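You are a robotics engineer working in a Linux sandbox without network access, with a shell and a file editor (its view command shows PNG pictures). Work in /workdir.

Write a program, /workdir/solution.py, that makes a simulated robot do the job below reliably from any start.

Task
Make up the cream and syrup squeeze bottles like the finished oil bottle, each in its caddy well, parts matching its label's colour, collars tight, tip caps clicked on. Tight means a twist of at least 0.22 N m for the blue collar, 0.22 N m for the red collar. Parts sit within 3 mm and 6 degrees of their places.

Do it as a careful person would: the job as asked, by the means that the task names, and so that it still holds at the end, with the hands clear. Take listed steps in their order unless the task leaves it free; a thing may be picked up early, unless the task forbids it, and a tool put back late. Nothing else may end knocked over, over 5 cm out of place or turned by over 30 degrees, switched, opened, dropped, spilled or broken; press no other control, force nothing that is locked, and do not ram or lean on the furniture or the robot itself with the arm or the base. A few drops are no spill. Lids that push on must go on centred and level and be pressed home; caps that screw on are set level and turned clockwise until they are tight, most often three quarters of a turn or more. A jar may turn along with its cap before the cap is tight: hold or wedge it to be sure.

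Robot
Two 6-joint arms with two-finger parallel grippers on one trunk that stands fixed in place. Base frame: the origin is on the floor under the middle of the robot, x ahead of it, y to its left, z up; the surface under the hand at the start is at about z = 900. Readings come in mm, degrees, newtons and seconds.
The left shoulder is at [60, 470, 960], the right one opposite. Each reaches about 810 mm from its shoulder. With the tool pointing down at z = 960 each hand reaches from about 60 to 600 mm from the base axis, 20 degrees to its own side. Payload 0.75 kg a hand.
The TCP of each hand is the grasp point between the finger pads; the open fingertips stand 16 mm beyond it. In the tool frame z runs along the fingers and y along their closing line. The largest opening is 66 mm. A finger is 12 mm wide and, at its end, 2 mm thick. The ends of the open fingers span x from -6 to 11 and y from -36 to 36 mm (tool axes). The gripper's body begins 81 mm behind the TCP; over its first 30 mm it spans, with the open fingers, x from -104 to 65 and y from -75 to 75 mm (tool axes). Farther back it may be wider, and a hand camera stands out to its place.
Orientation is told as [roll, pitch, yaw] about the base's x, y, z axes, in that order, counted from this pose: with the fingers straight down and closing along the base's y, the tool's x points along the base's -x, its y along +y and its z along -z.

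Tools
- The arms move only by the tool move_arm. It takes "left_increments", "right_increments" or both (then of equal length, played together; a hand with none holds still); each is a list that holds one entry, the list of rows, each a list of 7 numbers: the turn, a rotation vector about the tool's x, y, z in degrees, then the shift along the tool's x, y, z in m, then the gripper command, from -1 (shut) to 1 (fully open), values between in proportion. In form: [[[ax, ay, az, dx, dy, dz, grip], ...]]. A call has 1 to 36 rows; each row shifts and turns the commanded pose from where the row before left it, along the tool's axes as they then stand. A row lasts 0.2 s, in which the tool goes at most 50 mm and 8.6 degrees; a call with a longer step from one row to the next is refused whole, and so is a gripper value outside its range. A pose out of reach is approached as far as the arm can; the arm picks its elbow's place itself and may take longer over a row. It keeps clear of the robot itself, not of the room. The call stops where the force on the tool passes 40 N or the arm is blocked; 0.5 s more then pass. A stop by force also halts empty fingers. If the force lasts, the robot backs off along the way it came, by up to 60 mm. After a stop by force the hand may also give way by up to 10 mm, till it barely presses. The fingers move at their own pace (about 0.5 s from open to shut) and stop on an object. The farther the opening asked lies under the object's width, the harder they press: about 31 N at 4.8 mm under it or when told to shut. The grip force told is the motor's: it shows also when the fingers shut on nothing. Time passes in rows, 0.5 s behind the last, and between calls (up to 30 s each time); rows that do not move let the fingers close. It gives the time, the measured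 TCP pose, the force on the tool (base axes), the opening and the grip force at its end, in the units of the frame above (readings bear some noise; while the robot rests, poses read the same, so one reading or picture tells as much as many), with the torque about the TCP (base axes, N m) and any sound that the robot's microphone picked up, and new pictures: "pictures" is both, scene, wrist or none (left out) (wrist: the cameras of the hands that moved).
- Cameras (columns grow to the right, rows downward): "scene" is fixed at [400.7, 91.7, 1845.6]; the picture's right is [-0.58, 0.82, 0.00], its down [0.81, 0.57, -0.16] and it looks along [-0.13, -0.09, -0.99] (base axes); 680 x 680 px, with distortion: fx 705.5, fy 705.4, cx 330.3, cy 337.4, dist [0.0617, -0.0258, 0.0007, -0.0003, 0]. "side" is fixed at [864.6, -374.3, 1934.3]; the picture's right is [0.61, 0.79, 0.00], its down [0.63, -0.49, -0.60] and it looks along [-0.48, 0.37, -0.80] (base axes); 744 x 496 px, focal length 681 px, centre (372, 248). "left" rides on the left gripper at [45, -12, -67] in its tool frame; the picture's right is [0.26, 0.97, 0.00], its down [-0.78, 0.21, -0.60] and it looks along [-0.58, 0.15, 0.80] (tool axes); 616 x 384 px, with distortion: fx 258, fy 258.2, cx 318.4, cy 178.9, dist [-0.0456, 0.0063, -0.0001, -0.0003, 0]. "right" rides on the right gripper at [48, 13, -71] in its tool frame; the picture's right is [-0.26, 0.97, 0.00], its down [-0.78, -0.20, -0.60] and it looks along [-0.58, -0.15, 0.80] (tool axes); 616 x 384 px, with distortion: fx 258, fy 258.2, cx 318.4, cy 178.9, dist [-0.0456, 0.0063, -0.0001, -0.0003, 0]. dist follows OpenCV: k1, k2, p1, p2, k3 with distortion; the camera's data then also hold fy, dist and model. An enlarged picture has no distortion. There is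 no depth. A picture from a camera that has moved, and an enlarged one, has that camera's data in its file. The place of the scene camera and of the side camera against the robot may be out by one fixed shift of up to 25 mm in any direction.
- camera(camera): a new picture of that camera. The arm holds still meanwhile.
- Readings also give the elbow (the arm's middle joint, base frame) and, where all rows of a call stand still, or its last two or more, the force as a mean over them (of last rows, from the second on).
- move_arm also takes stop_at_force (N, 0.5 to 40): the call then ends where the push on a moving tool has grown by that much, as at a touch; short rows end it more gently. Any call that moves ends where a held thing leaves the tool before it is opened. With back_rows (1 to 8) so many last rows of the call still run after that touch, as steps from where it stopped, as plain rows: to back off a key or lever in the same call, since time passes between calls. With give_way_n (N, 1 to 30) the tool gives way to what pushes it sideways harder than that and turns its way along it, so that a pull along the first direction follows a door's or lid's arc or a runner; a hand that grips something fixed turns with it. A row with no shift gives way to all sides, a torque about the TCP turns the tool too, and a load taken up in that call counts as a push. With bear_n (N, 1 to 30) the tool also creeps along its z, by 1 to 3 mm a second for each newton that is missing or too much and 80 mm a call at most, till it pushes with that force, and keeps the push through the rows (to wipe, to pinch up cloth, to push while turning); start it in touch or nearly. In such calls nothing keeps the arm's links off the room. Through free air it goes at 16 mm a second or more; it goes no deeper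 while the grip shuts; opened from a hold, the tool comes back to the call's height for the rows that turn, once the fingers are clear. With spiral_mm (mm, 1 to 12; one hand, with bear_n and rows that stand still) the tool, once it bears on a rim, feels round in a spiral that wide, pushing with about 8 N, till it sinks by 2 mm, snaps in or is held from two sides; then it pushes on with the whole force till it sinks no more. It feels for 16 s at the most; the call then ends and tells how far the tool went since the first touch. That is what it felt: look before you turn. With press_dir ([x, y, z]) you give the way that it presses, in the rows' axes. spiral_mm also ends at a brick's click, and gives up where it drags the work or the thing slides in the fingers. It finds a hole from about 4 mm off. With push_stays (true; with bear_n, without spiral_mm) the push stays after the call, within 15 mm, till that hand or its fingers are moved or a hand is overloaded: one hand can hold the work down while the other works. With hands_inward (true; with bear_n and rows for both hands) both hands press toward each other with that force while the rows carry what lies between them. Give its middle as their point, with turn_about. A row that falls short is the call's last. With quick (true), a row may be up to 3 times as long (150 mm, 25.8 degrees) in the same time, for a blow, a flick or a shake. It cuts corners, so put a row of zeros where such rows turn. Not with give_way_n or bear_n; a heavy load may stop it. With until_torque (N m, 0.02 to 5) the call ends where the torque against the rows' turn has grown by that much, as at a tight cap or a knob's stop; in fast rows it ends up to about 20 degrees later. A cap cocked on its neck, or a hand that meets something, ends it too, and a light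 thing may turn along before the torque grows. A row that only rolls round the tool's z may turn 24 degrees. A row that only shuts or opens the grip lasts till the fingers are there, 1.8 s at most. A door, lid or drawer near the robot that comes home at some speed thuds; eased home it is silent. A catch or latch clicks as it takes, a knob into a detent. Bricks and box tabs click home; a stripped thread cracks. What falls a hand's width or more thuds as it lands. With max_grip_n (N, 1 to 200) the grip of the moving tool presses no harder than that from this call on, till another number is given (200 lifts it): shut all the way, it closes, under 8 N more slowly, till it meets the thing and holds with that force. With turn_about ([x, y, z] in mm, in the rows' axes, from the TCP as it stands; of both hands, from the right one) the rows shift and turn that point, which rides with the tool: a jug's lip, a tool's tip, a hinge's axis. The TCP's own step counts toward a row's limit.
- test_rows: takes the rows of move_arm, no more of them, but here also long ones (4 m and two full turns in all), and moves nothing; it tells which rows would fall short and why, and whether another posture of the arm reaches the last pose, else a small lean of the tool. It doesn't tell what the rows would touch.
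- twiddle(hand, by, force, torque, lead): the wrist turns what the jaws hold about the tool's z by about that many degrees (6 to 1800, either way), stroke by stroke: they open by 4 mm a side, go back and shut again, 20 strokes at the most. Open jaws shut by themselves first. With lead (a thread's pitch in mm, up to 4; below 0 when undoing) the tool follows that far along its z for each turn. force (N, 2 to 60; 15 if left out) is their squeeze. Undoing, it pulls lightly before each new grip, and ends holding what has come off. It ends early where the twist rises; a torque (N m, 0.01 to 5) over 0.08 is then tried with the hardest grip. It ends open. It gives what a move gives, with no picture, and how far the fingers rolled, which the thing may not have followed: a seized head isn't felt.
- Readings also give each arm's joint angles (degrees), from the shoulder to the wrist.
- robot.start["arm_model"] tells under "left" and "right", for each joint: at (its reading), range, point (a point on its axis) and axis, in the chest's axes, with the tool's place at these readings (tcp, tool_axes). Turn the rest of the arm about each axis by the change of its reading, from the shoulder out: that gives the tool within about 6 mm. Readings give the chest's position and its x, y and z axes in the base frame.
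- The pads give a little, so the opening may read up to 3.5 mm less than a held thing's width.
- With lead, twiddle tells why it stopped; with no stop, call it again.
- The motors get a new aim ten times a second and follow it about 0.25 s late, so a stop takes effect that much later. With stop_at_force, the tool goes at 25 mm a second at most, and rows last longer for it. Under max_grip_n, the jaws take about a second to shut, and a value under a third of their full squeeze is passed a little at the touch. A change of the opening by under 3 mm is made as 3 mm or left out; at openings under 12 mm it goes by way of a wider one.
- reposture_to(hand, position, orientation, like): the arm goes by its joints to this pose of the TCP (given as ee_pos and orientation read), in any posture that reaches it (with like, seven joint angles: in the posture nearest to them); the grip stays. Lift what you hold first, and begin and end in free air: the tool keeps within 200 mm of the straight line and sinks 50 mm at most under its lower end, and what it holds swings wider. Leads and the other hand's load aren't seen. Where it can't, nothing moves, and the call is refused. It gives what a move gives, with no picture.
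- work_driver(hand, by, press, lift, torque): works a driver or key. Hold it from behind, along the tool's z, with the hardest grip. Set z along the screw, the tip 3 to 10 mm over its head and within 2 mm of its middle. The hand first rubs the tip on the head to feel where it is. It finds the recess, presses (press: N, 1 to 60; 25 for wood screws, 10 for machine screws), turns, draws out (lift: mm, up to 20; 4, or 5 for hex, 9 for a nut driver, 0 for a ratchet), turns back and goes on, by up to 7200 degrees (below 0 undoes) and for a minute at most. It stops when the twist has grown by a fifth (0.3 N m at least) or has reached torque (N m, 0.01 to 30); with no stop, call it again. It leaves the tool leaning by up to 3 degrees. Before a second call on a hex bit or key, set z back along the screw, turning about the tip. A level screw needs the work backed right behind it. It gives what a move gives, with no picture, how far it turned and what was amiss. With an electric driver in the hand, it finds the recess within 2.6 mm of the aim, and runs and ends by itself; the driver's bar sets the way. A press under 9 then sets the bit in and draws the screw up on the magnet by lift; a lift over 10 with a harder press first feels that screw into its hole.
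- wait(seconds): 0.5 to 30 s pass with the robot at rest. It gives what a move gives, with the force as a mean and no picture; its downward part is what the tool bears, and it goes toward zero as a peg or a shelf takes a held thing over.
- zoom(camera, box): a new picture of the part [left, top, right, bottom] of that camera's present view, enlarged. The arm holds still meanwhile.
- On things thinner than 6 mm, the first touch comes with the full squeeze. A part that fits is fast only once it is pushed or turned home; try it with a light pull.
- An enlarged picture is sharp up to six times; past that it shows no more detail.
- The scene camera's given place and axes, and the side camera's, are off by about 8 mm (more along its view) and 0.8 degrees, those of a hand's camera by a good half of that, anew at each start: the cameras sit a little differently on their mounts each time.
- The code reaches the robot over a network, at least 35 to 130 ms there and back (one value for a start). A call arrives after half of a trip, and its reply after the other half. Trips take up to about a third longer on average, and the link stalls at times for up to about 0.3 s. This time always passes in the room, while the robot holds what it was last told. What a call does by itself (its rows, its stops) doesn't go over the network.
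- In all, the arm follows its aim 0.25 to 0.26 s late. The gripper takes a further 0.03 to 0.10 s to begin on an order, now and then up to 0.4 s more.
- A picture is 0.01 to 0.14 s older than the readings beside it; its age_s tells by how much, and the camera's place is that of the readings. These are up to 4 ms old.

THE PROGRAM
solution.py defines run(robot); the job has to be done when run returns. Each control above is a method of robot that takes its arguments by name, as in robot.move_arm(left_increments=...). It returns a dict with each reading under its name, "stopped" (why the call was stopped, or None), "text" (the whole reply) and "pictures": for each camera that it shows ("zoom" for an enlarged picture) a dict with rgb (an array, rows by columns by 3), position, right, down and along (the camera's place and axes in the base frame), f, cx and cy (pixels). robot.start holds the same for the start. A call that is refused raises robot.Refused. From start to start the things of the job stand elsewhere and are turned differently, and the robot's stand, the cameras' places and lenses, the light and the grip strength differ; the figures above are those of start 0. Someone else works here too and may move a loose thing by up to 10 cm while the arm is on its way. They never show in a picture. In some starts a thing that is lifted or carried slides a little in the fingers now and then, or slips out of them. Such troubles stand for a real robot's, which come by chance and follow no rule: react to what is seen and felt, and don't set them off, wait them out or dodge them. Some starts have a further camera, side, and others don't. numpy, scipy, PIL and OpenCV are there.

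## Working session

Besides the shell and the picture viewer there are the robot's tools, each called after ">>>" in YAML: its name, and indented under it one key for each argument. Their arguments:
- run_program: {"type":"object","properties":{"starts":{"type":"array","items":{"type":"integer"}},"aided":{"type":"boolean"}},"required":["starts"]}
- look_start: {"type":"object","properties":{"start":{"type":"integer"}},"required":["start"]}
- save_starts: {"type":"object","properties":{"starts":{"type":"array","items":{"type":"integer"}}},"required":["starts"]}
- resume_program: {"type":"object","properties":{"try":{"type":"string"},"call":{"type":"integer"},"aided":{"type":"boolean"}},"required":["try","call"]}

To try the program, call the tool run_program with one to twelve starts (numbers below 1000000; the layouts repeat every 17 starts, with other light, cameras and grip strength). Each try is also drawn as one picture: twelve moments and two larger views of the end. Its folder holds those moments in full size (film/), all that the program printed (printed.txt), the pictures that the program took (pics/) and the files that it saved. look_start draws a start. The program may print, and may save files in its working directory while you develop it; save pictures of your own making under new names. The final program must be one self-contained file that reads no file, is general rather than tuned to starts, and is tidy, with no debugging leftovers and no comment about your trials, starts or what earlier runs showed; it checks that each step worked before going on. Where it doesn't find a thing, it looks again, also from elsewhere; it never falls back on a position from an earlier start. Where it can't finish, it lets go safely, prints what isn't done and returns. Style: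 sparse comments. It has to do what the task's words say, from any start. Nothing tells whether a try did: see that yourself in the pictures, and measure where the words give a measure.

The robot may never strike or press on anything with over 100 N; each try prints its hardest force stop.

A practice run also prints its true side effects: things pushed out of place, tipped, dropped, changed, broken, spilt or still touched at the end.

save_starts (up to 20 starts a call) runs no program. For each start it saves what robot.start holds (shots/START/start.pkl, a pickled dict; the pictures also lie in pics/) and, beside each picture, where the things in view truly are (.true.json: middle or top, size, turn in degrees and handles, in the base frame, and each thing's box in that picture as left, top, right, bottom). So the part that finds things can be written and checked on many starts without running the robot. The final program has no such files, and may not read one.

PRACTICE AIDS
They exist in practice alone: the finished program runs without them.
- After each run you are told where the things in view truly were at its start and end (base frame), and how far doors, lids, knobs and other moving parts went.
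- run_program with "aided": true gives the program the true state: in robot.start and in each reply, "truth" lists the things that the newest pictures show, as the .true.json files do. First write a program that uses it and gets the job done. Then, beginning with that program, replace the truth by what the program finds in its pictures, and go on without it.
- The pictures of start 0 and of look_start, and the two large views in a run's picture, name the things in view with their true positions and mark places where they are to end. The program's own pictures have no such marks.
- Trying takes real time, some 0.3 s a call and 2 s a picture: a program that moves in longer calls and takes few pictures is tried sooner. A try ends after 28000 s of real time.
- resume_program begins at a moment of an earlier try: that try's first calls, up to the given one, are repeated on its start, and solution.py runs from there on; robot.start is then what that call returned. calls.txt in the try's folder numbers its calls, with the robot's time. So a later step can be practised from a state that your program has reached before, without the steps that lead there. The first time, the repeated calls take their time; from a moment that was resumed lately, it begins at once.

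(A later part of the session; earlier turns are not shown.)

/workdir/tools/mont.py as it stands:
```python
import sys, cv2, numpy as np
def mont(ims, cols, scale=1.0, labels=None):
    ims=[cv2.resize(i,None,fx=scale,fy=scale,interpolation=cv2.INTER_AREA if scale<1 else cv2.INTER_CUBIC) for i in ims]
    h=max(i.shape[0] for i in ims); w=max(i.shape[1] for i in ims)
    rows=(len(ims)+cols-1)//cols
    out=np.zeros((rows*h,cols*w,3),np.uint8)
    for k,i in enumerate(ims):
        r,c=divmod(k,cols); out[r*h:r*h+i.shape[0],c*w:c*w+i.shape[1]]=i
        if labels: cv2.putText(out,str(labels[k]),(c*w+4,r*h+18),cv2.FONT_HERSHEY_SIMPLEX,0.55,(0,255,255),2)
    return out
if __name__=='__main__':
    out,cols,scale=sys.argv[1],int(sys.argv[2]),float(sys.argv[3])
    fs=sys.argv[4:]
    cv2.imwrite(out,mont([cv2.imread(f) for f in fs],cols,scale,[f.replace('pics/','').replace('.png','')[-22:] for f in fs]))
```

```bash
cd /workdir; cat parts/b_model.py parts/c_vision.py
```

```text
# ---------------------------------------------------------------- kinematics and state estimate

UPPER_ARM, ELBOW_OFFSET, FOREARM, HAND = 300.0, 59.55, 300.0, 200.0


def shoulder(side):
    return np.array([60.0, -470.0 * SIGN[side], 960.0])


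def links(side, q):
    s = SIGN[side]
    return [turn('z', s * q[0]), turn('y', q[1]), shift(ELBOW_OFFSET, 0, UPPER_ARM) @ turn('y', q[2]),
            shift(z=FOREARM) @ turn('z', s * q[3]), turn('y', q[4]), turn('z', s * q[5])]


def forward(side, q):
    return np.linalg.multi_dot([shift(*shoulder(side)), *links(side, q), shift(z=HAND)])


def inverse(side, poses):
    """Joint angles for one pose or an array of them, with the arm stretched toward those out of reach."""
    wrist = poses[..., :3, 3] - HAND * poses[..., :3, 2] - shoulder(side)
    span, upper = norm(wrist, axis=-1), np.hypot(UPPER_ARM, ELBOW_OFFSET)
    swing = np.arctan2(wrist[..., 1], wrist[..., 0])
    slope = np.arccos(wrist[..., 2] / span)
    a = np.arccos(np.clip((upper ** 2 + span ** 2 - FOREARM ** 2) / (2 * upper * span), -1, 1))
    b = np.arccos(np.clip((FOREARM ** 2 + span ** 2 - upper ** 2) / (2 * FOREARM * span), -1, 1))
    bend, s = np.arctan2(ELBOW_OFFSET, UPPER_ARM), SIGN[side]
    rest = Rotation.from_euler('ZY', np.stack([swing, slope + b], -1)).inv().as_matrix() @ poses[..., :3, :3]
    return np.degrees(np.stack([
        s * swing, slope - a - bend, a + b + bend, s * np.arctan2(rest[..., 1, 2], rest[..., 0, 2]),
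        np.arccos(np.clip(rest[..., 2, 2], -1, 1)), s * np.arctan2(rest[..., 2, 1], -rest[..., 2, 0])], -1))


def variance(spread):
    return np.diag(np.r_[np.radians(spread[:3]), spread[3:]] ** 2)


class Model:
    """A tree of frames, each with a nominal pose in its parent and a small estimated error."""

    WOBBLE = (0.12, 0.12, 0.12, 0.4, 0.4, 0.4)

    def __init__(self):
        self.parent, self.nominal, self.slot, self.things, self.joints = {}, {}, {}, {}, {}
        self.x, self.P = np.zeros(0), np.zeros((0, 0))

    def put(self, name, parent, nominal, spread):
        """Places a frame anew; spread is the standard error of its three turns and three shifts."""
        if name not in self.slot:
            self.slot[name] = slice(len(self.x), len(self.x) + 6)
            self.x, self.P = np.pad(self.x, (0, 6)), np.pad(self.P, (0, 6))
        i = self.slot[name]
        self.parent[name], self.nominal[name] = parent, nominal
        self.x[i] = self.P[i] = self.P[:, i] = 0
        self.loosen(name, spread)

    def loosen(self, name, spread):
        i = self.slot[name]
        self.P[i, i] += variance(spread)

    def add_thing(self, name, parent, nominal, spread):
        colour, _, kind = name.rpartition(' ')
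        self.things[name] = SHAPES[kind], {'red': RED, 'blue': BLUE, 'green': GREEN}.get(colour, PLAIN)
        self.put(name, parent, nominal, spread)

    def add_arm(self, side, mount):
        self.put(side + ' base', None, shift(*shoulder(side)), (0.5, 0.5, 0.1, 7, 4, 3))
        parent = side + ' base'
        for k, (axis, error) in enumerate(zip((2, 1, 1, 2, 1, 2), (0.7, 0.6, 0.6, 3.2, 2.5, 2.8))):
            spread = np.array([0.05, 0.05, 0.05, 0.5, 0.5, 0.5])
            spread[axis] = error
            self.put(f'{side} {k}', parent, np.eye(4), spread)
            parent = f'{side} {k}'
        self.put(side + ' tool', parent, shift(z=HAND), self.WOBBLE)
        self.put(side, side + ' tool', mount, (0.5, 0.5, 0.5, 3.5, 3.5, 9))
        for sign in (-1, 1):
            for part, levels in (('finger', FINGER_TIP), ('knuckle', FINGER_ROOT)):
                name = f'{side} {part} {sign}'
                self.put(name, side + ' tool', np.eye(4), (0, 0, 0, 0.05, 0.15, 0.05))
                self.things[name] = finger_shape(sign, levels), DARK

    def set_arm(self, side, q, opening):
        """Poses an arm as read. What the joint errors leave unexplained fades as the arm moves on."""
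        keep = np.exp(-norm(q - self.joints.get(side, q)) / 40)
        i = self.slot[side + ' tool']
        self.x[i] *= keep
        self.P[i] *= keep
        self.P[:, i] *= keep
        self.P[i, i] += (1 - keep ** 2) * variance(self.WOBBLE)
        self.joints[side] = q
        for k, link in enumerate(links(side, q)):
            self.nominal[f'{side} {k}'] = link
        for sign, part in itertools.product((-1, 1), ('finger', 'knuckle')):
            self.nominal[f'{side} {part} {sign}'] = shift(y=sign * opening / 2)

    def error(self, name):
        x = self.x[self.slot[name]]
        pose = shift(*x[3:])
        pose[:3, :3] = cv2.Rodrigues(x[:3])[0]
        return pose

    def local(self, name):
        return self.nominal[name] @ self.error(name)

    def pose(self, name):
        return np.eye(4) if name is None else self.pose(self.parent[name]) @ self.local(name)

    def jacobian(self, name):
        """How the frame's twist about the origin depends on the state."""
        jacobian, pose = np.zeros((6, len(self.x))), self.pose(name)
        while name is not None:
            axes, before = pose[:3, :3], pose @ inv(self.error(name))
            jacobian[:, self.slot[name]] = np.block(
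                [[axes, np.zeros((3, 3))], [np.cross(pose[:3, 3], axes.T).T, before[:3, :3]]])
            pose, name = before @ inv(self.nominal[name]), self.parent[name]
        return jacobian

    def tool_at(self, side, q):
        pose = self.pose(side + ' base')
        for k, link in enumerate(links(side, q)):
            pose = pose @ link @ self.error(f'{side} {k}')
        return pose @ self.local(side + ' tool')

    def joints_for(self, side, pose):
        """The joint readings at which the tool truly has this pose."""
        q = ideal = inverse(side, pose)
        for _ in range(4):
            q = q + ideal - inverse(side, self.tool_at(side, q))
        return q


# ---------------------------------------------------------------- vision

def ramp(value, low, high):
    return np.clip((value - low) / (high - low), 0, 1)


def picture_pose(picture):
    pose = shift(*picture['position'])
    pose[:3, :3] = Rotation.from_matrix(np.c_[picture['right'], picture['down'], picture['along']]).as_matrix()
    return pose


class View:
    """An undistorted picture with its colour maps; arm holds the joints and opening of a hand camera's arm."""

    def __init__(self, camera, picture, arm=None):
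        self.camera, self.arm, self.f = camera, arm, picture['f']
        self.centre = np.array([picture['cx'], picture['cy']]) - 0.5
        self.image = picture['rgb'].astype(np.float32)
        self.size = np.array(self.image.shape[1::-1])
        if 'dist' in picture:
            ideal = np.array([[self.f, 0, self.centre[0]], [0, self.f, self.centre[1]], [0, 0, 1]])
            real = ideal.copy()
            real[1, 1] = picture.get('fy', self.f)
            grid = cv2.initUndistortRectifyMap(real, np.array(picture['dist'], float), None, ideal,
                                               tuple(map(int, self.size)), cv2.CV_32FC1)
            self.image = cv2.remap(self.image, *grid, cv2.INTER_LINEAR, borderMode=cv2.BORDER_REPLICATE)
        log = np.log(cv2.GaussianBlur(self.image, (0, 0), 0.6) + 12)
        warm, cold, bright = log[..., 0] - log[..., 1], log[..., 2] - log[..., 1], log.max(2)
        self.maps = np.stack([
            log.mean(2),
            ramp(warm + 0.6 * cold, 0.15, 0.45) * ramp(warm, 0.3, 0.5),
            ramp(cold - warm, 0.05, 0.4) * ramp(cold, 0.03, 0.15),
            ramp(-warm, 0.03, 0.2) * ramp(-cold, 0.15, 0.4),
            ramp(np.percentile(bright, 85) - bright, 0.3, 1.0)]).astype(np.float32)

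    def project(self, points):
        return points[..., :2] / points[..., 2:] * self.f + self.centre

    def rays(self, pixels):
        rays = np.c_[(pixels - self.centre) / self.f, np.ones(len(pixels))]
        return rays / norm(rays, axis=1, keepdims=True)

    def shows(self, pixels, margin=5):
        return ((pixels > margin) & (pixels < self.size - 1 - margin)).all(-1)

    def blurred(self, sigma):
        return np.stack([cv2.GaussianBlur(layer, (0, 0), sigma) for layer in self.maps])

    def contrast(self, maps, pixels, across, channel):
        """How well edges show at pixels: their colour on the inner side only, or any step for plain ones."""
        def value(where):
            u, v = np.moveaxis(np.clip(np.rint(where), 0, self.size - 1).astype(int), -1, 0)
            return maps[channel, v, u]
        step = value(pixels - across) - value(pixels + across)
        return np.where(channel == PLAIN, np.minimum(abs(step) * 2, 0.5), step) * self.shows(pixels, 0)


def trace(bodies, rays, grow=0.0):
    """Depth and colour of the first body on each ray; bodies are (shape, colour, camera pose in the shape)."""
    depth, colours = np.full(len(rays), np.inf), np.zeros(len(rays), int)
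    for shape, colour, camera in bodies:
        hit, paint = shape.cast(camera[:3, 3], rays @ camera[:3, :3].T, grow)
        nearer = hit < depth
        depth[nearer], colours[nearer] = hit[nearer], colour * paint[nearer]
    return depth, colours


def outline(view, body, others, count=110):
    """Points along a body's visible edges, with normals that point away from its colour."""
    shape, colour, camera = body
    starts, ends = (carry(inv(camera), points) for points in shape.edges(camera[:3, 3]))
    ahead = np.minimum(starts[:, 2], ends[:, 2]) > 15
    starts, ends = starts[ahead], ends[ahead]
    steps = view.project(ends) - view.project(starts)
    lengths = np.r_[0, np.cumsum(np.minimum(norm(steps, axis=1), 600))]
    gap = np.clip(lengths[-1] / count, 2, 14)
    marks = np.arange(gap / 2, lengths[-1], gap)
    k = np.searchsorted(lengths, marks) - 1
    points = starts[k] + (ends - starts)[k] * ((marks - lengths[k]) / np.diff(lengths)[k])[:, None]
    pixels, normals = view.project(points), steps[k] @ [[0, 1], [-1, 0]] / norm(steps[k], axis=1, keepdims=True)
    rays, distance = view.rays(pixels), norm(points, axis=1)
    seen = view.shows(pixels)
    if seen.any():
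        seen[seen] = trace([body], rays[seen], -0.15)[0] > distance[seen] - 0.3
        seen[seen] = trace(others, rays[seen], 0.25)[0] > distance[seen] - 1.5
    if seen.sum() < 6:
        return None
    points, pixels, normals = points[seen], pixels[seen], normals[seen]
    offset = normals * np.maximum(0.6, 0.4 * view.f / points[:, 2:])
    inner, outer = trace([body] + others, view.rays(np.r_[pixels - offset, pixels + offset]))[1].reshape(2, -1)
    normals[(outer == colour) & (inner != colour)] *= -1
    channel = np.where((inner == colour) != (outer == colour), colour, PLAIN)
    return SimpleNamespace(points=points, pixels=pixels, normals=normals, channel=channel,
                           share=seen.mean(), scale=view.f / points[:, 2].mean())


def pixel_motion(view, camera, points):
    """How the pixels of points (camera frame) move with a twist of their body about the base's origin."""
    by_point = view.f / points[:, 2, None, None] * np.concatenate(
        [np.tile(np.eye(2), (len(points), 1, 1)), -points[:, :2, None] / points[:, 2, None, None]], axis=2)
    by_shift = by_point @ camera[:3, :3].T
    return np.concatenate([np.cross(carry(camera, points)[:, None], by_shift), by_shift], axis=2)


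def find_edges(view, line, window):
    """Offset along each normal to the likeliest edge within the window, and whether there is one."""
    steps = np.arange(-window - 1.5, window + 1.51, 0.5)
    grid = line.pixels[:, None] + line.normals[:, None] * steps[:, None]
    along = line.normals @ [[0, 1], [-1, 0]]
    profile = sum(cv2.remap(view.image, (grid + k * along[:, None]).astype(np.float32), None, cv2.INTER_LINEAR,
                            borderMode=cv2.BORDER_REPLICATE) for k in (-1.2, 0, 1.2)) / 3
    slope = norm(profile[:, 4:] - profile[:, :-4], axis=2)
    before, here, after, steps = slope[:, :-2], slope[:, 1:-1], slope[:, 2:], steps[3:-3]
    match = view.contrast(view.maps, grid[:, 3:-3], 2.5 * line.normals[:, None], line.channel[:, None])
    weight = np.where(line.channel[:, None] == PLAIN, 1, 0.2 + np.maximum(match, 0))
    score = ((here >= after) & (here > before)) * np.minimum(here, 70) * weight * np.exp(-(steps / window) ** 2)
    best = np.arange(len(score)), score.argmax(1)
    bend = np.minimum((before - 2 * here + after)[best], -1e-6)
    return steps[best[1]] + np.clip(0.25 * (before - after)[best] / bend, -0.5, 0.5), score[best] > 6


class Fit:
    """Fits the outlines of some things to one view, from coarse to fine, and corrects the model by them."""

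    def __init__(self, model, view, names):
        self.model, self.view, self.names = model, view, list(names)
        if view.arm:
            model.set_arm(view.camera, *view.arm)
        self.prior, self.covariance, self.lines = model.x.copy(), model.P, {}
        self.random = np.random.default_rng(0)

    def draw(self):
        model, view = self.model, self.view
        camera, motion = model.pose(view.camera), model.jacobian(view.camera)
        bodies = visible_bodies(model, view)
        self.lines = {}
        for name in self.names:
            line = name in bodies and outline(view, bodies[name], [b for n, b in bodies.items() if n != name])
            if line:
                line.motion = pixel_motion(view, camera, line.points) @ (model.jacobian(name) - motion)
                self.lines[name] = line
        return bool(self.lines)

    def stacked(self, field):
        return np.concatenate([getattr(line, field) for line in self.lines.values()])

    def solve(self, offsets, weights, tolerance):
        """One robust Gauss-Newton step that moves the outline points by offsets along their normals."""
        model = self.model
        rows = np.einsum('ni,nij->nj', self.stacked('normals'), self.stacked('motion'))
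        wanted = offsets + rows @ (model.x - self.prior)
        misses = offsets
        for _ in range(4):
            weighted = rows.T * (weights / (1 + (misses / tolerance) ** 2) ** 2)
            self.covariance = np.linalg.solve(np.eye(len(model.x)) + model.P @ (weighted @ rows), model.P)
            change = self.covariance @ (weighted @ wanted)
            misses = wanted - rows @ change
        model.x = self.prior + change

    def modes(self):
        """The chief ways in which the outlines may be displaced, one standard error each."""
        motion = self.stacked('motion').reshape(-1, len(self.prior))
        values, vectors = np.linalg.eigh(self.model.P)
        left, sizes, _ = np.linalg.svd(motion @ vectors * np.sqrt(np.maximum(values, 0)), full_matrices=False)
        return (left * sizes)[:, :7].T.reshape(7, -1, 2)

    def search(self, modes, spread):
        """Random search for the displacement under which the outlines show best."""
        pick = self.random.permutation(modes.shape[1])[:220]
        pixels, normals, channel = (self.stacked(field)[pick] for field in ('pixels', 'normals', 'channel'))
        mean, covariance = np.zeros(len(modes)), np.eye(len(modes)) * 1.5
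        for count, blur in ((1500, spread / 3), (400, spread / 4), (400, spread / 6), (400, spread / 8)):
            blur = np.clip(blur, 0.8, 12)
            tries = self.random.multivariate_normal(mean, covariance, count)
            moved = pixels + np.tensordot(tries, modes[:, pick], 1)
            score = self.view.contrast(self.view.blurred(blur), moved, (0.7 + blur) * normals, channel).mean(1)
            best = tries[np.argsort(0.002 * (tries ** 2).sum(1) - score)[:20]]
            mean, covariance = best.mean(0), 1.3 * np.cov(best.T) + 0.003 * np.eye(len(modes))
        offsets = (np.tensordot(best[:5].mean(0), modes, 1) * self.stacked('normals')).sum(1)
        self.solve(offsets, np.full(len(offsets), 4 / len(offsets) / blur ** 2 * 25), np.inf)

    def refine(self, window):
        offsets, weights = [], []
        for line in self.lines.values():
            offset, found = find_edges(self.view, line, window)
            close = found & (abs(offset) < max(0.9, 0.35 * line.scale))
            tinted = line.channel != PLAIN
            tint = self.view.contrast(self.view.maps, line.pixels, np.clip(line.scale, 1.5, 4) * line.normals,
                                      line.channel)
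            line.quality = (close.sum() + 2 * (close & (tint > 0.3))[tinted].sum()) / (len(close) + 2 * tinted.sum())
            offsets.append(offset)
            weights.append(found * min(1, 25 / len(found)) / (0.35 ** 2 + (0.1 * line.scale) ** 2))
        self.solve(np.concatenate(offsets), np.concatenate(weights), max(1.0, window / 2))

    def run(self):
        """Returns, for each thing in view, the share of its outline that was found."""
        limit = np.inf
        while limit > 1.5 and self.draw():
            modes = self.modes()
            full = np.sqrt((modes ** 2).sum((0, 2)).mean())
            limit = min(limit, full)
            if limit > 1.5:
                self.search(modes * limit / full, limit)
                limit /= 4
        for window in (4, 2.5, 2):
            if self.draw():
                self.refine(window)
        return {name: line.quality for name, line in self.lines.items()}

    def accept(self):
        self.model.P = (self.covariance + self.covariance.T) / 2

    def reject(self):
        self.model.x = self.prior


def visible_bodies(model, view):
    camera, bodies = model.pose(view.camera), {}
    for name, (shape, colour) in model.things.items():
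        if colour != DARK or name.startswith(view.camera):
            pose = inv(model.pose(name)) @ camera
            middle = carry(inv(pose), shape.middle)
            if (abs(middle[:2]) < (middle[2] + 2 * shape.radius) * (abs(view.centre - view.size / 2) + view.size / 2)
                    / view.f + shape.radius).all():
                bodies[name] = shape, colour, pose
    return bodies
```

```bash
cd /workdir; cat parts/d_motion.py dev/lab.py dev/dbg.py
```

```text
# ---------------------------------------------------------------- free space

# A place is (x, y, z, heading, tilt): the fingers close level and lean from straight down toward the heading.

def hand_pose(places):
    places = np.asarray(places, float)
    pose = np.zeros(places.shape[:-1] + (4, 4))
    angles = np.stack([places[..., 3], 180 - places[..., 4]], -1)
    pose[..., :3, :3] = Rotation.from_euler('ZY', angles, degrees=True).as_matrix()
    pose[..., :3, 3], pose[..., 3, 3] = places[..., :3], 1
    return pose


def raised(place, up=0.0, back=0.0):
    """The place moved upward, and backward along the fingers."""
    return np.r_[place[:3] + [0, 0, up] - back * hand_pose(place)[:3, 2], place[3:]]


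def between(places, step=20.0, angle=5.0):
    path = [np.array(places[:1])]
    for a, b in zip(places, places[1:]):
        count = int(np.ceil(max(norm(b[:3] - a[:3]) / step, norm(b[3:] - a[3:]) / angle, 1)))
        path.append(np.linspace(a, b, count + 1)[1:])
    return np.concatenate(path)


def hand_balls(side, opening):
    """The hand as balls (x, y, z, radius) in the tool frame."""
    balls = [(x, s * (opening / 2 + y), z, 0)
             for z, xs, ys in ((16, (-3, 9), (0, 3)), (4, (-7, 12), (1, 8)), (-8, (-11, 14), (2, 14)),
                               (-20, (-15, 0, 16), (3, 20)), (-35, (-21, 0, 22), (4, 33)),
                               (-50, (-27, 0, 28), (4, 37)), (-66, (-27, 0, 28), (4, 37)))
             for x in xs for y in ys for s in (-1, 1)]
    balls += [(x, y, -93, 15) for x in (-14, 14) for y in np.linspace(-62, 62, 7)]
    balls += [(54, 14 * SIGN[side], -80, 18), (42, 7 * SIGN[side], -97, 15), (-48, 0, -117, 24), (-80, 0, -117, 32)]
    return np.array(balls + [(0, 0, z, 36) for z in (-130, -165, -200)], float)


# Upright prisms (half length, half width, corner radius, height) that enclose each kind of thing.
PRISMS = {'caddy': [(92, 42, 6, 36)], 'bottle': [(23.6, 23.6, 9.5, 106), (15, 15, 15, 124)],
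          'nozzle': [(14, 14, 14, 11), (8, 8, 8, 32), (4, 4, 4, 50)], 'collar': [(19.3, 19.3, 19.3, 16)],
          'cap': [(7.4, 7.4, 7.4, 18)], 'oil': [(23.6, 23.6, 9.5, 106), (19.3, 19.3, 19.3, 130), (8, 8, 8, 170)]}


def prisms(kind, pose):
    """Rows of x, y, yaw, half length, half width, corner radius and top."""
    if lean(pose) > 20:
        shape = SHAPES[kind]
        x, y, z = carry(pose, shape.middle)
        return [(x, y, 0, shape.radius, shape.radius, shape.radius, z + shape.radius)]
    return [(*pose[:2, 3], bearing(pose[:3, 0]), a, b, r, pose[2, 3] + top) for a, b, r, top in PRISMS[kind]]


def distances(points, obstacles):
    """Distance from each point to the nearest prism."""
    x, y, yaw, a, b, r, top = np.reshape(obstacles, (-1, 7)).T
    c, s = np.cos(np.radians(yaw)), np.sin(np.radians(yaw))
    dx, dy = points[..., :1] - x, points[..., 1:2] - y
    u, v = abs(c * dx + s * dy) - a + r, abs(c * dy - s * dx) - b + r
    beside = np.hypot(np.maximum(u, 0), np.maximum(v, 0)) + np.minimum(np.maximum(u, v), 0) - r
    above = points[..., 2:3] - top
    gap = np.hypot(np.maximum(beside, 0), np.maximum(above, 0)) + np.minimum(np.maximum(beside, above), 0)
    return gap.min(-1, initial=99.0)


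def ease(side, places):
    """How many degrees the arm keeps, at each place, from its limits and from its straight elbow and wrist."""
    q = inverse(side, hand_pose(places))
    return np.minimum(q - [-120, -75, 30, -125, 14, -165], [120, 67, 160, 125, 122, 165] - q).min(-1)


def clearance(side, places, balls, obstacles):
    """How many mm the balls and the forearm keep from the obstacles at each place."""
    poses = hand_pose(places)
    points = np.einsum('nij,kj->nki', poses[:, :3, :3], balls[:, :3]) + poses[:, None, :3, 3]
    q = np.radians(inverse(side, poses))
    slope, swing = q[:, 1] + q[:, 2], SIGN[side] * q[:, 0]
    forearm = np.c_[np.sin(slope) * np.cos(swing), np.sin(slope) * np.sin(swing), np.cos(slope)]
    wrist = poses[:, :3, 3] - HAND * poses[:, :3, 2]
    arm = wrist[:, None] - forearm[:, None] * np.arange(40, 201, 40)[:, None]
    return np.minimum((distances(points, obstacles) - balls[:, 3]).min(1), distances(arm, obstacles).min(1) - 32)


def route(side, start, goal, balls, obstacles):
    """The shortest roomy path of places from start to goal, or None."""
    def cost(corners):
        path = between(corners, 15)
        if ease(side, path).min() < min(0, ends_ease):
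            return np.inf
        poses = hand_pose(path)
        floor = (poses[:, 2, :3] @ balls[:, :3].T - balls[:, 3]).min(1) + path[:, 2] - TABLE
        room = np.minimum(clearance(side, path, balls, obstacles), floor)
        away = np.minimum(norm(path[:, :3] - start[:3], axis=1), norm(path[:, :3] - goal[:3], axis=1))
        if (room < np.minimum(min(room[0], room[-1], 5) - 2 + away / 6, 10)).any():
            return np.inf
        return len(path) + (np.maximum(28 - room, 0) ** 2).sum() / 60

    ends_ease, random = ease(side, np.array([start, goal])).min() - 0.5, np.random.default_rng(0)
    choices = [[start, goal]]
    for height in np.arange(min(start[2], goal[2]) + 20, 1220, 25):
        choices.append([start, raised(start, max(height - start[2], 0)), raised(goal, max(height - goal[2], 0)), goal])
    costs = [cost(corners) for corners in choices]
    for attempt in range(600):
        if attempt >= 40 and min(costs) < np.inf:
            break
        lifts = [raised(end, random.uniform(0, max(1170 - end[2], 20))) for end in (start, goal)]
        middle = lifts[0] + (lifts[1] - lifts[0]) * random.uniform(0.2, 0.8)
        middle[:2] += (shoulder(side)[:2] - middle[:2]) * random.uniform(-0.1, 0.4) + random.normal(0, 30, 2)
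        middle[2:4] += random.uniform(0, 100), random.normal(0, 10)
        choices.append([start, lifts[0], middle, lifts[1], goal])
        costs.append(cost(choices[-1]))
    return choices[np.argmin(costs)] if min(costs) < np.inf else None


# ---------------------------------------------------------------- arm

class Arm:
    """Steers one arm to true poses, allowing for its calibration and for the friction in its joints."""

    def __init__(self, robot, model, side):
        self.robot, self.model, self.side = robot, model, side
        self.read(robot.start)
        self.command, self.grip = self.reading, 1.0
        self.place = np.r_[self.reading[:3, 3], robot.start[side + '_orientation'][2], 0]
        self.mount = inv(self.reading) @ picture_pose(robot.start['pictures'][side])
        # How far each joint's command must lead it while its angle falls (row 0) and grows (row 1).
        self.lead = np.array([[-0.17, -0.8, -0.9, -0.25, -0.3, -0.25], [0.17, 0.85, 0.1, 0.25, 0.3, 0.25]])
        self.way = np.ones(6, int)
        model.add_arm(side, self.mount)
        model.set_arm(side, self.q, self.opening)

    def read(self, reply):
        self.reply, self.opening = reply, reply[self.side + '_grip_width']
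        self.reading = shift(*reply[self.side + '_ee_pos'])
        self.reading[:3, :3] = Rotation.from_euler(
            'xyz', reply[self.side + '_orientation'], degrees=True).as_matrix() @ np.diag([-1.0, 1, -1])
        self.q = inverse(self.side, self.reading)

    def pose(self):
        return self.model.tool_at(self.side, self.q)

    def send(self, poses, **options):
        rows = []
        for pose in poses:
            turning, moving = turn_between(self.command, pose), pose[:3, 3] - self.command[:3, 3]
            count = int(max(norm(turning) / 8, norm(moving) / 45)) + 1
            for _ in range(count):
                rows.append([*turning / count, *self.command[:3, :3].T @ moving / count / 1000, self.grip])
                self.command = shift(*moving / count) @ self.command
                self.command[:3, :3] = self.command[:3, :3] @ Rotation.from_rotvec(
                    turning / count, degrees=True).as_matrix()
        for k in range(0, len(rows), 36):
            increments = {self.side + '_increments': [np.array(rows[k:k + 36]).tolist()]}
            self.read(self.robot.move_arm(**increments, **options))
            if self.reply['stopped']:
                break
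        self.model.set_arm(self.side, self.q, self.opening)

    def follow(self, places, learn=True, **options):
        """Goes through the places, one row each."""
        start, last, poses, joints = self.q, self.q, [], np.arange(6)
        for place in places:
            q = self.model.joints_for(self.side, hand_pose(place))
            moves = abs(q - last) > 0.04
            self.way, last = np.where(moves, q > last, self.way), np.where(moves, q, last)
            poses.append(forward(self.side, q + self.lead[self.way, joints]))
        self.place = np.array(places[-1], float)
        self.send(poses, **options)
        if learn:
            lead = inverse(self.side, self.command) - self.q
            change = lead - self.lead[self.way, joints]
            self.lead[self.way, joints] = lead
            self.lead[1 - self.way, joints] += change * [0.5, 0, 0.7, 0.5, 0.7, 0.5]

    def miss(self, place):
        pose = self.pose()
        return place[:3] - pose[:3, 3], norm(turn_between(pose, hand_pose(place)))

    def move(self, place, step=12.0, **options):
        self.follow(between([self.place, place], step)[1:], **options)

    def settle(self, place, tolerance=0.7, tries=5):
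        for _ in range(tries):
            self.move(place)
            offset, angle = self.miss(place)
            if norm(offset) < tolerance and angle < tolerance:
                break

    def set_grip(self, opening, force=200):
        self.grip = float(np.clip(opening / 33 - 1, -1, 1))
        self.send([self.command], max_grip_n=force)

    def view(self, box=None):
        if box is None:
            picture = self.robot.camera(camera=self.side)['pictures'][self.side]
        else:
            picture = self.robot.zoom(camera=self.side, box=box)['pictures']['zoom']
        return View(self.side, picture, (inverse(self.side, picture_pose(picture) @ inv(self.mount)), self.opening))
from dbg import *
import traceback,copy
class Rec:
    """records calls; keeps the newest truth"""
    def __init__(s,robot): s.r=robot; s.start=robot.start; s.Refused=robot.Refused; s.n=0; s.truth={}; s.log=[]; s.note(robot.start)
    def note(s,r):
        if r.get('truth'): s.truth.update(truths(r['truth'])); s.fresh=truths(r['truth'])
    def __getattr__(s,k):
        f=getattr(s.r,k)
        def g(**kw):
            r=f(**kw); s.n+=1; s.note(r); s.log.append((k,kw,{a:b for a,b in r.items() if a!='pictures'})); s.last=r
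            t=r.get('text','')
            if r.get('stopped') or (k=='move_arm' and 'pictures' not in kw and any(l and not l.startswith(('left','right','chest','time_s','truth')) for l in t.split('\n'))) or 'click' in t or 'thud' in t or 'crack' in t: print('  [%d %s] stopped=%s'%(s.n,k,r.get('stopped')),'|',' '.join(l for l in t.split('\n') if not l.startswith(('left_','right_','chest','time_s')))[:400])
            return r
        return g
GRASP={'collar':(5,21),'cap':(5,22),'nozzle':(5,31.5),'bottle':(5,88)}
WIDTH={'collar':38.5,'cap':14.8,'nozzle':16,'bottle':47}
class Lab:
    def __init__(s,robot):
        s.robot=robot; s.m=m=Model(); s.arms={k:Arm(robot,m,k) for k in SIGN}; s.k=0; os.makedirs('dbg',exist_ok=True); s.held={}
        for c in('scene','side'): m.put(c,None,picture_pose(robot.start['pictures'][c]),(.8,.8,.8,14,14,14))
        for n,t in robot.truth.items(): m.add_thing(n,None,on_table(*t['centre'][:2],t['yaw']),(0,0,1*(n.split()[-1] in('caddy','bottle','oil')),.5,.5,0))
    def names(s): return [n for n,(sh,c) in s.m.things.items() if c!=DARK]
    def obstacles(s,skip=()): return [p for n in s.names() if n not in skip and n not in s.held.values() for p in prisms(n.split()[-1],s.m.pose(n))]
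    def balls(s,a,opening=None):
        b=hand_balls(a.side,a.opening if opening is None else opening); n=s.held.get(a.side)
        if n: P=carry(s.m.local(n),s.m.things[n][0].rings[:,::4].reshape(-1,3)); b=np.r_[b,np.c_[P,np.zeros(len(P))]]
        return b
    def travel(s,a,goal,step=25):
        r=route(a.side,a.place,np.array(goal,float),s.balls(a),s.obstacles())
        if r is None: raise RuntimeError('no route')
        a.follow(between(r,step)[1:])
    def fit(s,v,names,tag=''):
        f=Fit(s.m,v,names); q=f.run(); f.accept(); s.k+=1
        cv2.imwrite('dbg/%03d.png'%s.k,paint(f,text='%d %s'%(s.k,tag))); return q
    def box(s,a,v,pts,least=110):
        u=v.project(carry(inv(s.m.pose(v.camera)),pts)); lo,hi=u.min(0),u.max(0); h=np.clip(max(hi[1]-lo[1],(hi[0]-lo[0])/1.6)*1.25+20,least,384); sz=np.array([h*616/384,h])
        c=np.clip((lo+hi)/2,sz/2,v.size-sz/2); return [int(x) for x in (*(c-sz/2),*(c+sz/2))]
    def pts(s,n): return carry(s.m.pose(n),s.m.things[n][0].rings.reshape(-1,3))
    def look(s,a,zooms=(),tag='',fingers=False):
        v=a.view(); nm=s.names(); fg=[f'{a.side} finger {k}' for k in(-1,1)]
        if fingers: print('   fingers',s.fit(v,fg,tag))
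        q=s.fit(v,nm,tag); o='  look %d %s: '%(s.k,tag)+' '.join('%s:%.2f'%(n.split()[0][0]+n.split()[-1][:3],k) for n,k in q.items())
        for z in zooms:
            q=s.fit(a.view(s.box(a,v,s.pts(z) if isinstance(z,str) else z)),nm,tag); o+=' | '+' '.join('%s:%.2f'%(n.split()[0][0]+n.split()[-1][:3],k) for n,k in q.items())
        print(o,'wob',s.m.x[s.m.slot[a.side+' tool']]*[57,57,57,1,1,1])
    def park(s,a): s.travel(a,(230,-450*SIGN[a.side],1160,0,10))
    def survey(s,a):
        g=-SIGN[a.side]
        for i,p in enumerate([(270,250*g,1150,-25*g,25),(300,100*g,1130,10*g,35),(400,300*g,1160,-75*g,20)]):
            a.set_grip((66,45,66)[i]); s.travel(a,p); s.look(a,tag='survey',fingers=True)
    def grasp_place(s,kind,pos,heading,tilt):
        ahead,up=GRASP[kind]; h=np.radians(heading); return np.array([pos[0]-ahead*np.cos(h),pos[1]-ahead*np.sin(h),pos[2]+up,heading,tilt])
    def options(s,a,name,pos,tilt,heads=None,up=40):
        kind=name.split()[-1]; rad=bearing(pos-shoulder(a.side)); out=[]
        for h in (rad+np.arange(-70,71,10) if heads is None else rad+wrap(np.array(heads)-rad)):
            p=s.grasp_place(kind,pos,h,tilt); P=np.array([p,raised(p,0,22),raised(p,0,45),raised(p,up)])
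            e=ease(a.side,P).min(); c=clearance(a.side,P,hand_balls(a.side,min(66,WIDTH[kind]+22)),s.obstacles([name])).min()
            out.append((min(c,15)+min(e,12)-abs(h-rad)/15-100*(e<0)-100*(c<3),h,c,e))
        return max(out)
    def err(s,a,tag=''):
        o,g=a.miss(a.place); print('   %s miss'%tag,o,'%.2f'%g,'w %.1f'%a.opening,'F',np.array(a.reply[a.side+'_ft_force']),'lead',a.lead[a.way,range(6)],a.way)
    def say(s,n):
        T=s.m.pose(n); t=s.robot.truth.get(n); print('   ',n,'est',T[:3,3],'yaw %.1f lean %.1f'%(bearing(T[:3,0]),lean(T)),'| true',t['centre'],t['foot_top_z'],t['yaw'],t['tilt'])
    def pick(s,a,name,heading,tilt,force=200):
        m=s.m; kind=name.split()[-1]; a.set_grip(min(66,WIDTH[kind]+22))
        def target():
            T=m.pose(name); h=heading+(wrap(bearing(T[:3,0])-heading,90) if kind=='bottle' else 0); return s.grasp_place(kind,T[:3,3],h,tilt)
        s.travel(a,raised(target(),0,45)); m.loosen(name,(0,0,0,1,1,0)); s.look(a,[name],'pre '+name); s.say(name)
        for b in(22,8,3): a.move(raised(target(),0,b)); s.err(a,'b%d'%b)
        a.settle(target(),1.0,3); s.err(a,'at')
        a.set_grip(0,force); s.err(a,'shut')
        L=inv(a.pose())@m.pose(name); L[1,3]-=carry(L,[0,0,GRASP[kind][1]-10])[1]; m.add_thing(name,a.side+' tool',L,(2,2,1*(kind=='bottle'),1.5,1.5,1.5)); s.held[a.side]=name
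        a.move(raised(a.place,40)); s.look(a,[name],'held '+name); print('    in hand',m.x[m.slot[name]]*[57,57,57,1,1,1]); s.say(name)
    def aim(s,a,seat,heading):
        """place at which the held thing has the seat's position and stands upright"""
        n=s.held[a.side]; L=s.m.local(n); up=L[:3,2]; tilt=np.degrees(np.arctan2(-up[0],-up[2])); p=np.array([0,0,0,heading,tilt])
        if n.endswith('bottle'): p[3]+=wrap(bearing(seat[:3,0])-bearing((hand_pose(p)@L)[:3,0]),90)
        p[:3]=seat[:3,3]-(hand_pose(p)@L)[:3,3]; return p
    def save(s,fn):
        pickle.dump((s.m,s.held,s.k,s.robot.n,s.robot.truth,{k:{x:y for x,y in a.__dict__.items() if x not in('robot','model')} for k,a in s.arms.items()}),open(fn,'wb')); print('SAVED',fn,'call',s.robot.n)
    @classmethod
    def load(c,robot,fn):
        s=c.__new__(c); s.robot=robot; s.m,s.held,s.k,robot.n,tr,A=pickle.load(open(fn,'rb')); robot.truth={**tr,**robot.truth}; s.arms={}; os.makedirs('dbg',exist_ok=True)
        for k,d in A.items(): a=Arm.__new__(Arm); a.__dict__.update(d,robot=robot,model=s.m); s.arms[k]=a
        return s
def wrap_run(main):
    def run(robot):
        r=Rec(robot)
        try: main(r)
        except Exception: traceback.print_exc(file=sys.stdout)
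        finally: pickle.dump(r.log,open('log.pkl','wb'))
    return run
def lab_place(s,a,parent,local,heading,hover,zs,deep,tag=''):
    m=s.m; n=s.held[a.side]; tgt=lambda z: s.aim(a,m.pose(parent)@shift(0,0,local+z),heading)
    s.travel(a,tgt(hover+12),20); m.loosen(n,(1,1,0,.5,.3,.5)); a.move(tgt(hover+6)); s.look(a,[n],'hover '+n); s.say(n); s.say(parent)
    for z in zs: a.move(tgt(z),6); s.err(a,'z%g'%z)
    s.look(a,[n],'near '+n); s.say(n)
    for z in deep: a.move(tgt(z),4,learn=False); s.err(a,'z%g'%z)
    m.loosen(n,(2,2,0,1,.5,1)); s.look(a,[n],'on '+n); s.say(n); R=inv(m.pose(parent))@m.pose(n); print('   rel',R[:3,3],'lean %.1f'%lean(R))
def lab_release(s,a,parent,local):
    m=s.m; n=s.held.pop(a.side); a.set_grip(min(66,WIDTH[n.split()[-1]]+22)); m.add_thing(n,parent,shift(0,0,local),(2,2,0,1,1,2.5)); a.move(raised(a.place,5,40)); s.look(a,[n],'let go '+n); s.say(n); print('   rel',m.local(n)[:3,3],'lean %.1f'%lean(m.local(n)))
Lab.place=lab_place; Lab.release=lab_release
def tr(s,n):
    t=s.robot.truth[n]; return '%s %s z%s yaw %d t%d'%(n.split()[-1],t['centre'][:2],t['foot_top_z'][0],t['yaw'],t['tilt'])
Lab.tr=tr
import os
os.environ.setdefault('OMP_NUM_THREADS','1'); os.environ.setdefault('OPENBLAS_NUM_THREADS','1')
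import sys,pickle,time,json
sys.path[:0]=['/workdir/dev','/workdir/tools']
import sol
from sol import *
from mont import mont
np.set_printoptions(precision=2,suppress=True,linewidth=170)
NAMES={'stone caddy':'caddy','cream squeeze bottle':'blue bottle','syrup squeeze bottle':'red bottle','finished oil bottle':'green oil'}
for c in('red','blue'): NAMES.update({c+' nozzle':c+' nozzle',c+' collar':c+' collar',c+' tip cap':c+' cap'})
def truths(tr):
    if isinstance(tr,dict): tr=tr.values()
    return {NAMES[t['name']]:t for t in tr if t['name'] in NAMES}
def paint(fit,scale=1,flip=None,text=''):
    v=fit.view; im=cv2.resize(np.clip(v.image,0,255).astype(np.uint8)[...,::-1].copy(),None,fx=scale,fy=scale,interpolation=cv2.INTER_CUBIC)
    for n,l in fit.lines.items():
        for u,ch in zip(l.pixels,l.channel): cv2.circle(im,tuple(np.round(((u+.5)*scale-.5)*16).astype(int)),14,(0,255,0) if ch else (255,0,255),-1,cv2.LINE_AA,4)
    flip=v.camera in SIGN if flip is None else flip
    if flip: im=im[::-1,::-1].copy()
    for n,l in fit.lines.items():
        u=l.pixels.mean(0); u=(v.size-u if flip else u)*scale
        if hasattr(l,'quality'): cv2.putText(im,'%.2f'%l.quality,tuple(u.astype(int)),0,0.45,(0,255,255),1,cv2.LINE_AA)
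    cv2.putText(im,text,(4,14),0,0.5,(255,255,255),1,cv2.LINE_AA)
    return im
def reading(r,side):
    T=shift(*r[side+'_ee_pos']); T[:3,:3]=Rotation.from_euler('xyz',r[side+'_orientation'],degrees=True).as_matrix()@np.diag([-1.,1,-1]); return T
```

```bash
cd /workdir; cat solution.py; python3 tools/lay.py; ls shots | tr '\n' ' '; ls shots/0 shots/0/pics; cat tools/mont.py tools/lay.py
```

```text
import sys; sys.path.insert(0,'/workdir/dev')
from lab import *
def main(robot):
    L=Lab.load(robot,'/workdir/runs/010_start0/s9.pkl'); m=L.m; a=L.arms['left']; B='blue bottle'
    rad=bearing(m.pose(B)[:3,3]-shoulder('left')); n='red cap'
    L.place(a,B,151.8,rad,18,(19,17,15),(11,7,3,1))
    base=a.pose()[:3,3]; cmd=a.command.copy(); off=np.zeros(3)
    for k in range(16):
        off[2]-=2; off[:2]+=0.8*(base-a.pose()[:3,3])[:2]
        a.send([shift(*off)@cmd]); print(k,off,a.pose()[:3,3]-base,a.reply['left_ft_force'])
        if k%4==3: m.loosen(n,(1,1,0,.5,.3,1)); m.loosen(B,(1,1,0,.3,.3,0)); L.look(a,[n]); R=inv(m.pose(B))@m.pose(n); print('   rel',R[:3,3],'lean %.1f'%lean(R),L.tr(n),L.tr(B))
    for k in range(12):
        off[2]+=4; off[:2]+=0.8*(base-a.pose()[:3,3])[:2]
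        a.send([shift(*off)@cmd],pictures='wrist'); print(k,off,a.pose()[:3,3]-base,a.reply['left_ft_force'],L.tr(n),L.tr(B))
run=wrap_run(main)
{'name': 'stone caddy', 'centre': [427.0, 89.0, 918.0], 'size': [184.0, 84.0, 36.0], 'yaw': -88.0, 'tilt': 0, 'foot_top_z': [900.0, 936.0], 'box': [171, 121, 321, 204]}
{'name': 'cream squeeze bottle', 'centre': [511.0, 235.0, 962.0], 'size': [47.0, 47.0, 124.0], 'yaw': -95.0, 'tilt': 0, 'foot_top_z': [900.0, 1024.0], 'box': [317, 201, 358, 284]}
{'name': 'blue nozzle', 'centre': [326.0, 41.0, 925.0], 'size': [28.0, 28.0, 50.0], 'yaw': -17.0, 'tilt': 0, 'foot_top_z': [900.0, 950.0], 'box': [199, 68, 226, 99]}
{'name': 'syrup squeeze bottle', 'centre': [525.0, 105.0, 962.0], 'size': [47.0, 47.0, 124.0], 'yaw': 109.0, 'tilt': 0, 'foot_top_z': [900.0, 1024.0], 'box': [224, 197, 270, 283]}
{'name': 'red nozzle', 'centre': [312.0, -114.0, 925.0], 'size': [28.0, 28.0, 50.0], 'yaw': 118.0, 'tilt': 0, 'foot_top_z': [900.0, 950.0], 'box': [15, 18, 71, 52]}
{'name': 'blue collar', 'centre': [383.0, 305.0, 908.0], 'size': [39.0, 39.0, 16.0], 'yaw': -10.0, 'tilt': 0, 'foot_top_z': [900.0, 916.0], 'box': [392, 149, 420, 172]}
{'name': 'blue tip cap', 'centre': [427.0, -110.0, 909.0], 'size': [15.0, 15.0, 18.0], 'yaw': 159.0, 'tilt': 0, 'foot_top_z': [900.0, 918.0], 'box': [79, 125, 100, 142]}
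{'name': 'red collar', 'centre': [330.0, -53.0, 908.0], 'size': [39.0, 39.0, 16.0], 'yaw': -76.0, 'tilt': 0, 'foot_top_z': [900.0, 916.0], 'box': [96, 44, 145, 87]}
{'name': 'red tip cap', 'centre': [319.0, 187.0, 909.0], 'size': [15.0, 15.0, 18.0], 'yaw': -82.0, 'tilt': 0, 'foot_top_z': [900.0, 918.0], 'box': [333, 95, 347, 113]}
{'name': 'finished oil bottle', 'centre': [465.0, 342.0, 985.0], 'size': [47.0, 47.0, 170.0], 'yaw': -96.0, 'tilt': 0, 'foot_top_z': [900.0, 1070.0], 'box': [384, 208, 440, 254]}
{'name': 'top baking cabinet drawer', 'centre': [477.0, -170.0, 779.0], 'handles': [[232.0, -170.0, 797.0]], 'moves': 'slides', 'axis': [-1.0, 0.0, 0.0], 'now': 0.0, 'shut_open': [0.0, 475.0], 'box': [122, -34, 131, -30]}
{'name': 'mug', 'centre': [660.0, 140.0, 947.0], 'size': [116.0, 78.0, 95.0], 'yaw': 110.0, 'tilt': 0, 'foot_top_z': [900.0, 995.0], 'handles': [[642.0, 190.0, 955.0]], 'box': [226, 247, 294, 313]}
0 427,89,-88 | 511,235,-95 | 525,105,109 | 465,342 | 326,41 | 383,305 | 427,-110 | 312,-114 | 330,-53 | 319,187
1 486,63,-88 | 334,375,-115 | 421,-116,-10 | 465,342 | 392,139 | 345,23 | 378,95 | 510,-150 | 297,-67 | 421,-184
2 444,110,86 | 380,271,156 | 421,-69,78 | 465,392 | 337,80 | 375,362 | 367,-4 | 394,-204 | 289,285 | 510,-65
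3 508,-30,-79 | 349,113,77 | 385,-163,38 | 515,192 | 351,10 | 379,199 | 406,50 | 453,-235 | 395,-366 | 410,-66
4 465,70,104 | 429,327,106 | 364,-109,158 | 515,292 | 371,228 | 339,21 | 342,274 | 501,-152 | 492,-78 | 434,-102
5 531,139,168 | 546,297,-105 | 455,-108,-72 | 565,392 | 407,22 | 485,382 | 378,81 | 391,296 | 568,-12 | 430,230
6 477,99,162 | 387,309,-119 | 467,-294,-86 | 515,292 | 485,232 | 437,-51 | 336,187 | 481,-111 | 534,-40 | 400,207
7 416,-7,-2 | 335,170,165 | 506,-321,151 | 465,192 | 315,-182 | 414,121 | 336,85 | 446,-222 | 383,-125 | 413,-298
8 445,30,-90 | 330,44,-127 | 475,-134,134 | 465,292 | 488,205 | 340,124 | 304,231 | 398,169 | 334,-80 | 400,-155
9 470,37,-95 | 378,201,129 | 345,-56,-53 | 465,342 | 380,7 | 519,229 | 379,124 | 308,259 | 313,94 | 458,-171
10 445,30,-90 | 518,-103,1 | 347,-128,-103 | 465,292 | 521,-210 | 529,97 | 438,170 | 451,-126 | 284,-17 | 350,-25
11 511,-60,73 | 570,107,-17 | 428,-210,-90 | 515,192 | 479,-289 | 385,134 | 392,-9 | 371,-151 | 393,-319 | 541,-210
12 422,-1,172 | 517,103,-84 | 421,-217,-176 | 465,242 | 337,204 | 361,136 | 414,97 | 295,-176 | 454,-140 | 317,-262
13 370,168,-9 | 413,315,48 | 306,-184,5 | 465,392 | 462,8 | 359,-4 | 526,229 | 404,-149 | 362,67 | 316,-115
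14 401,-188,-82 | 356,-22,107 | 336,-465,80 | 465,92 | 295,-90 | 394,97 | 292,66 | 420,2 | 281,-198 | 358,-364
15 430,-5,-97 | 325,-80,125 | 496,-219,-178 | 465,292 | 530,201 | 404,199 | 283,143 | 303,-167 | 326,-242 | 513,66
16 449,52,-72 | 305,-17,110 | 340,-190,-92 | 465,292 | 342,77 | 321,322 | 295,45 | 386,-90 | 352,209 | 481,-146
0 1 10 11 12 13 14 15 16 2 3 4 5 6 7 8 9 shots/0:
pics
start.pkl

shots/0/pics:
000_left.json
000_left.png
000_left.true.json
000_right.json
000_right.png
000_right.true.json
000_scene.json
000_scene.png
000_scene.true.json
000_side.json
000_side.png
000_side.true.json
import sys, cv2, numpy as np
def mont(ims, cols, scale=1.0, labels=None):
    ims=[cv2.resize(i,None,fx=scale,fy=scale,interpolation=cv2.INTER_AREA if scale<1 else cv2.INTER_CUBIC) for i in ims]
    h=max(i.shape[0] for i in ims); w=max(i.shape[1] for i in ims)
    rows=(len(ims)+cols-1)//cols
    out=np.zeros((rows*h,cols*w,3),np.uint8)
    for k,i in enumerate(ims):
        r,c=divmod(k,cols); out[r*h:r*h+i.shape[0],c*w:c*w+i.shape[1]]=i
        if labels: cv2.putText(out,str(labels[k]),(c*w+4,r*h+18),cv2.FONT_HERSHEY_SIMPLEX,0.55,(0,255,255),2)
    return out
if __name__=='__main__':
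    out,cols,scale=sys.argv[1],int(sys.argv[2]),float(sys.argv[3])
    fs=sys.argv[4:]
    cv2.imwrite(out,mont([cv2.imread(f) for f in fs],cols,scale,[f.replace('pics/','').replace('.png','')[-22:] for f in fs]))
import json,glob,sys
def layout(s):
    o={}
    for f in glob.glob(f'/workdir/shots/{s}/pics/*.true.json'):
        for t in json.load(open(f))['things']: o[t['name']]=t
    return o
if __name__=='__main__':
    for t in layout(0).values(): print(str(t)[:250])
    names=['stone caddy','cream squeeze bottle','syrup squeeze bottle','finished oil bottle','blue nozzle','blue collar','blue tip cap','red nozzle','red collar','red tip cap']
    for s in range(17):
        L=layout(s); print(s,' | '.join(('%d,%d'%tuple(L[n]['centre'][:2])+(',%d'%L[n]['yaw'] if i<3 else '')) if n in L else '?' for i,n in enumerate(names)))
```

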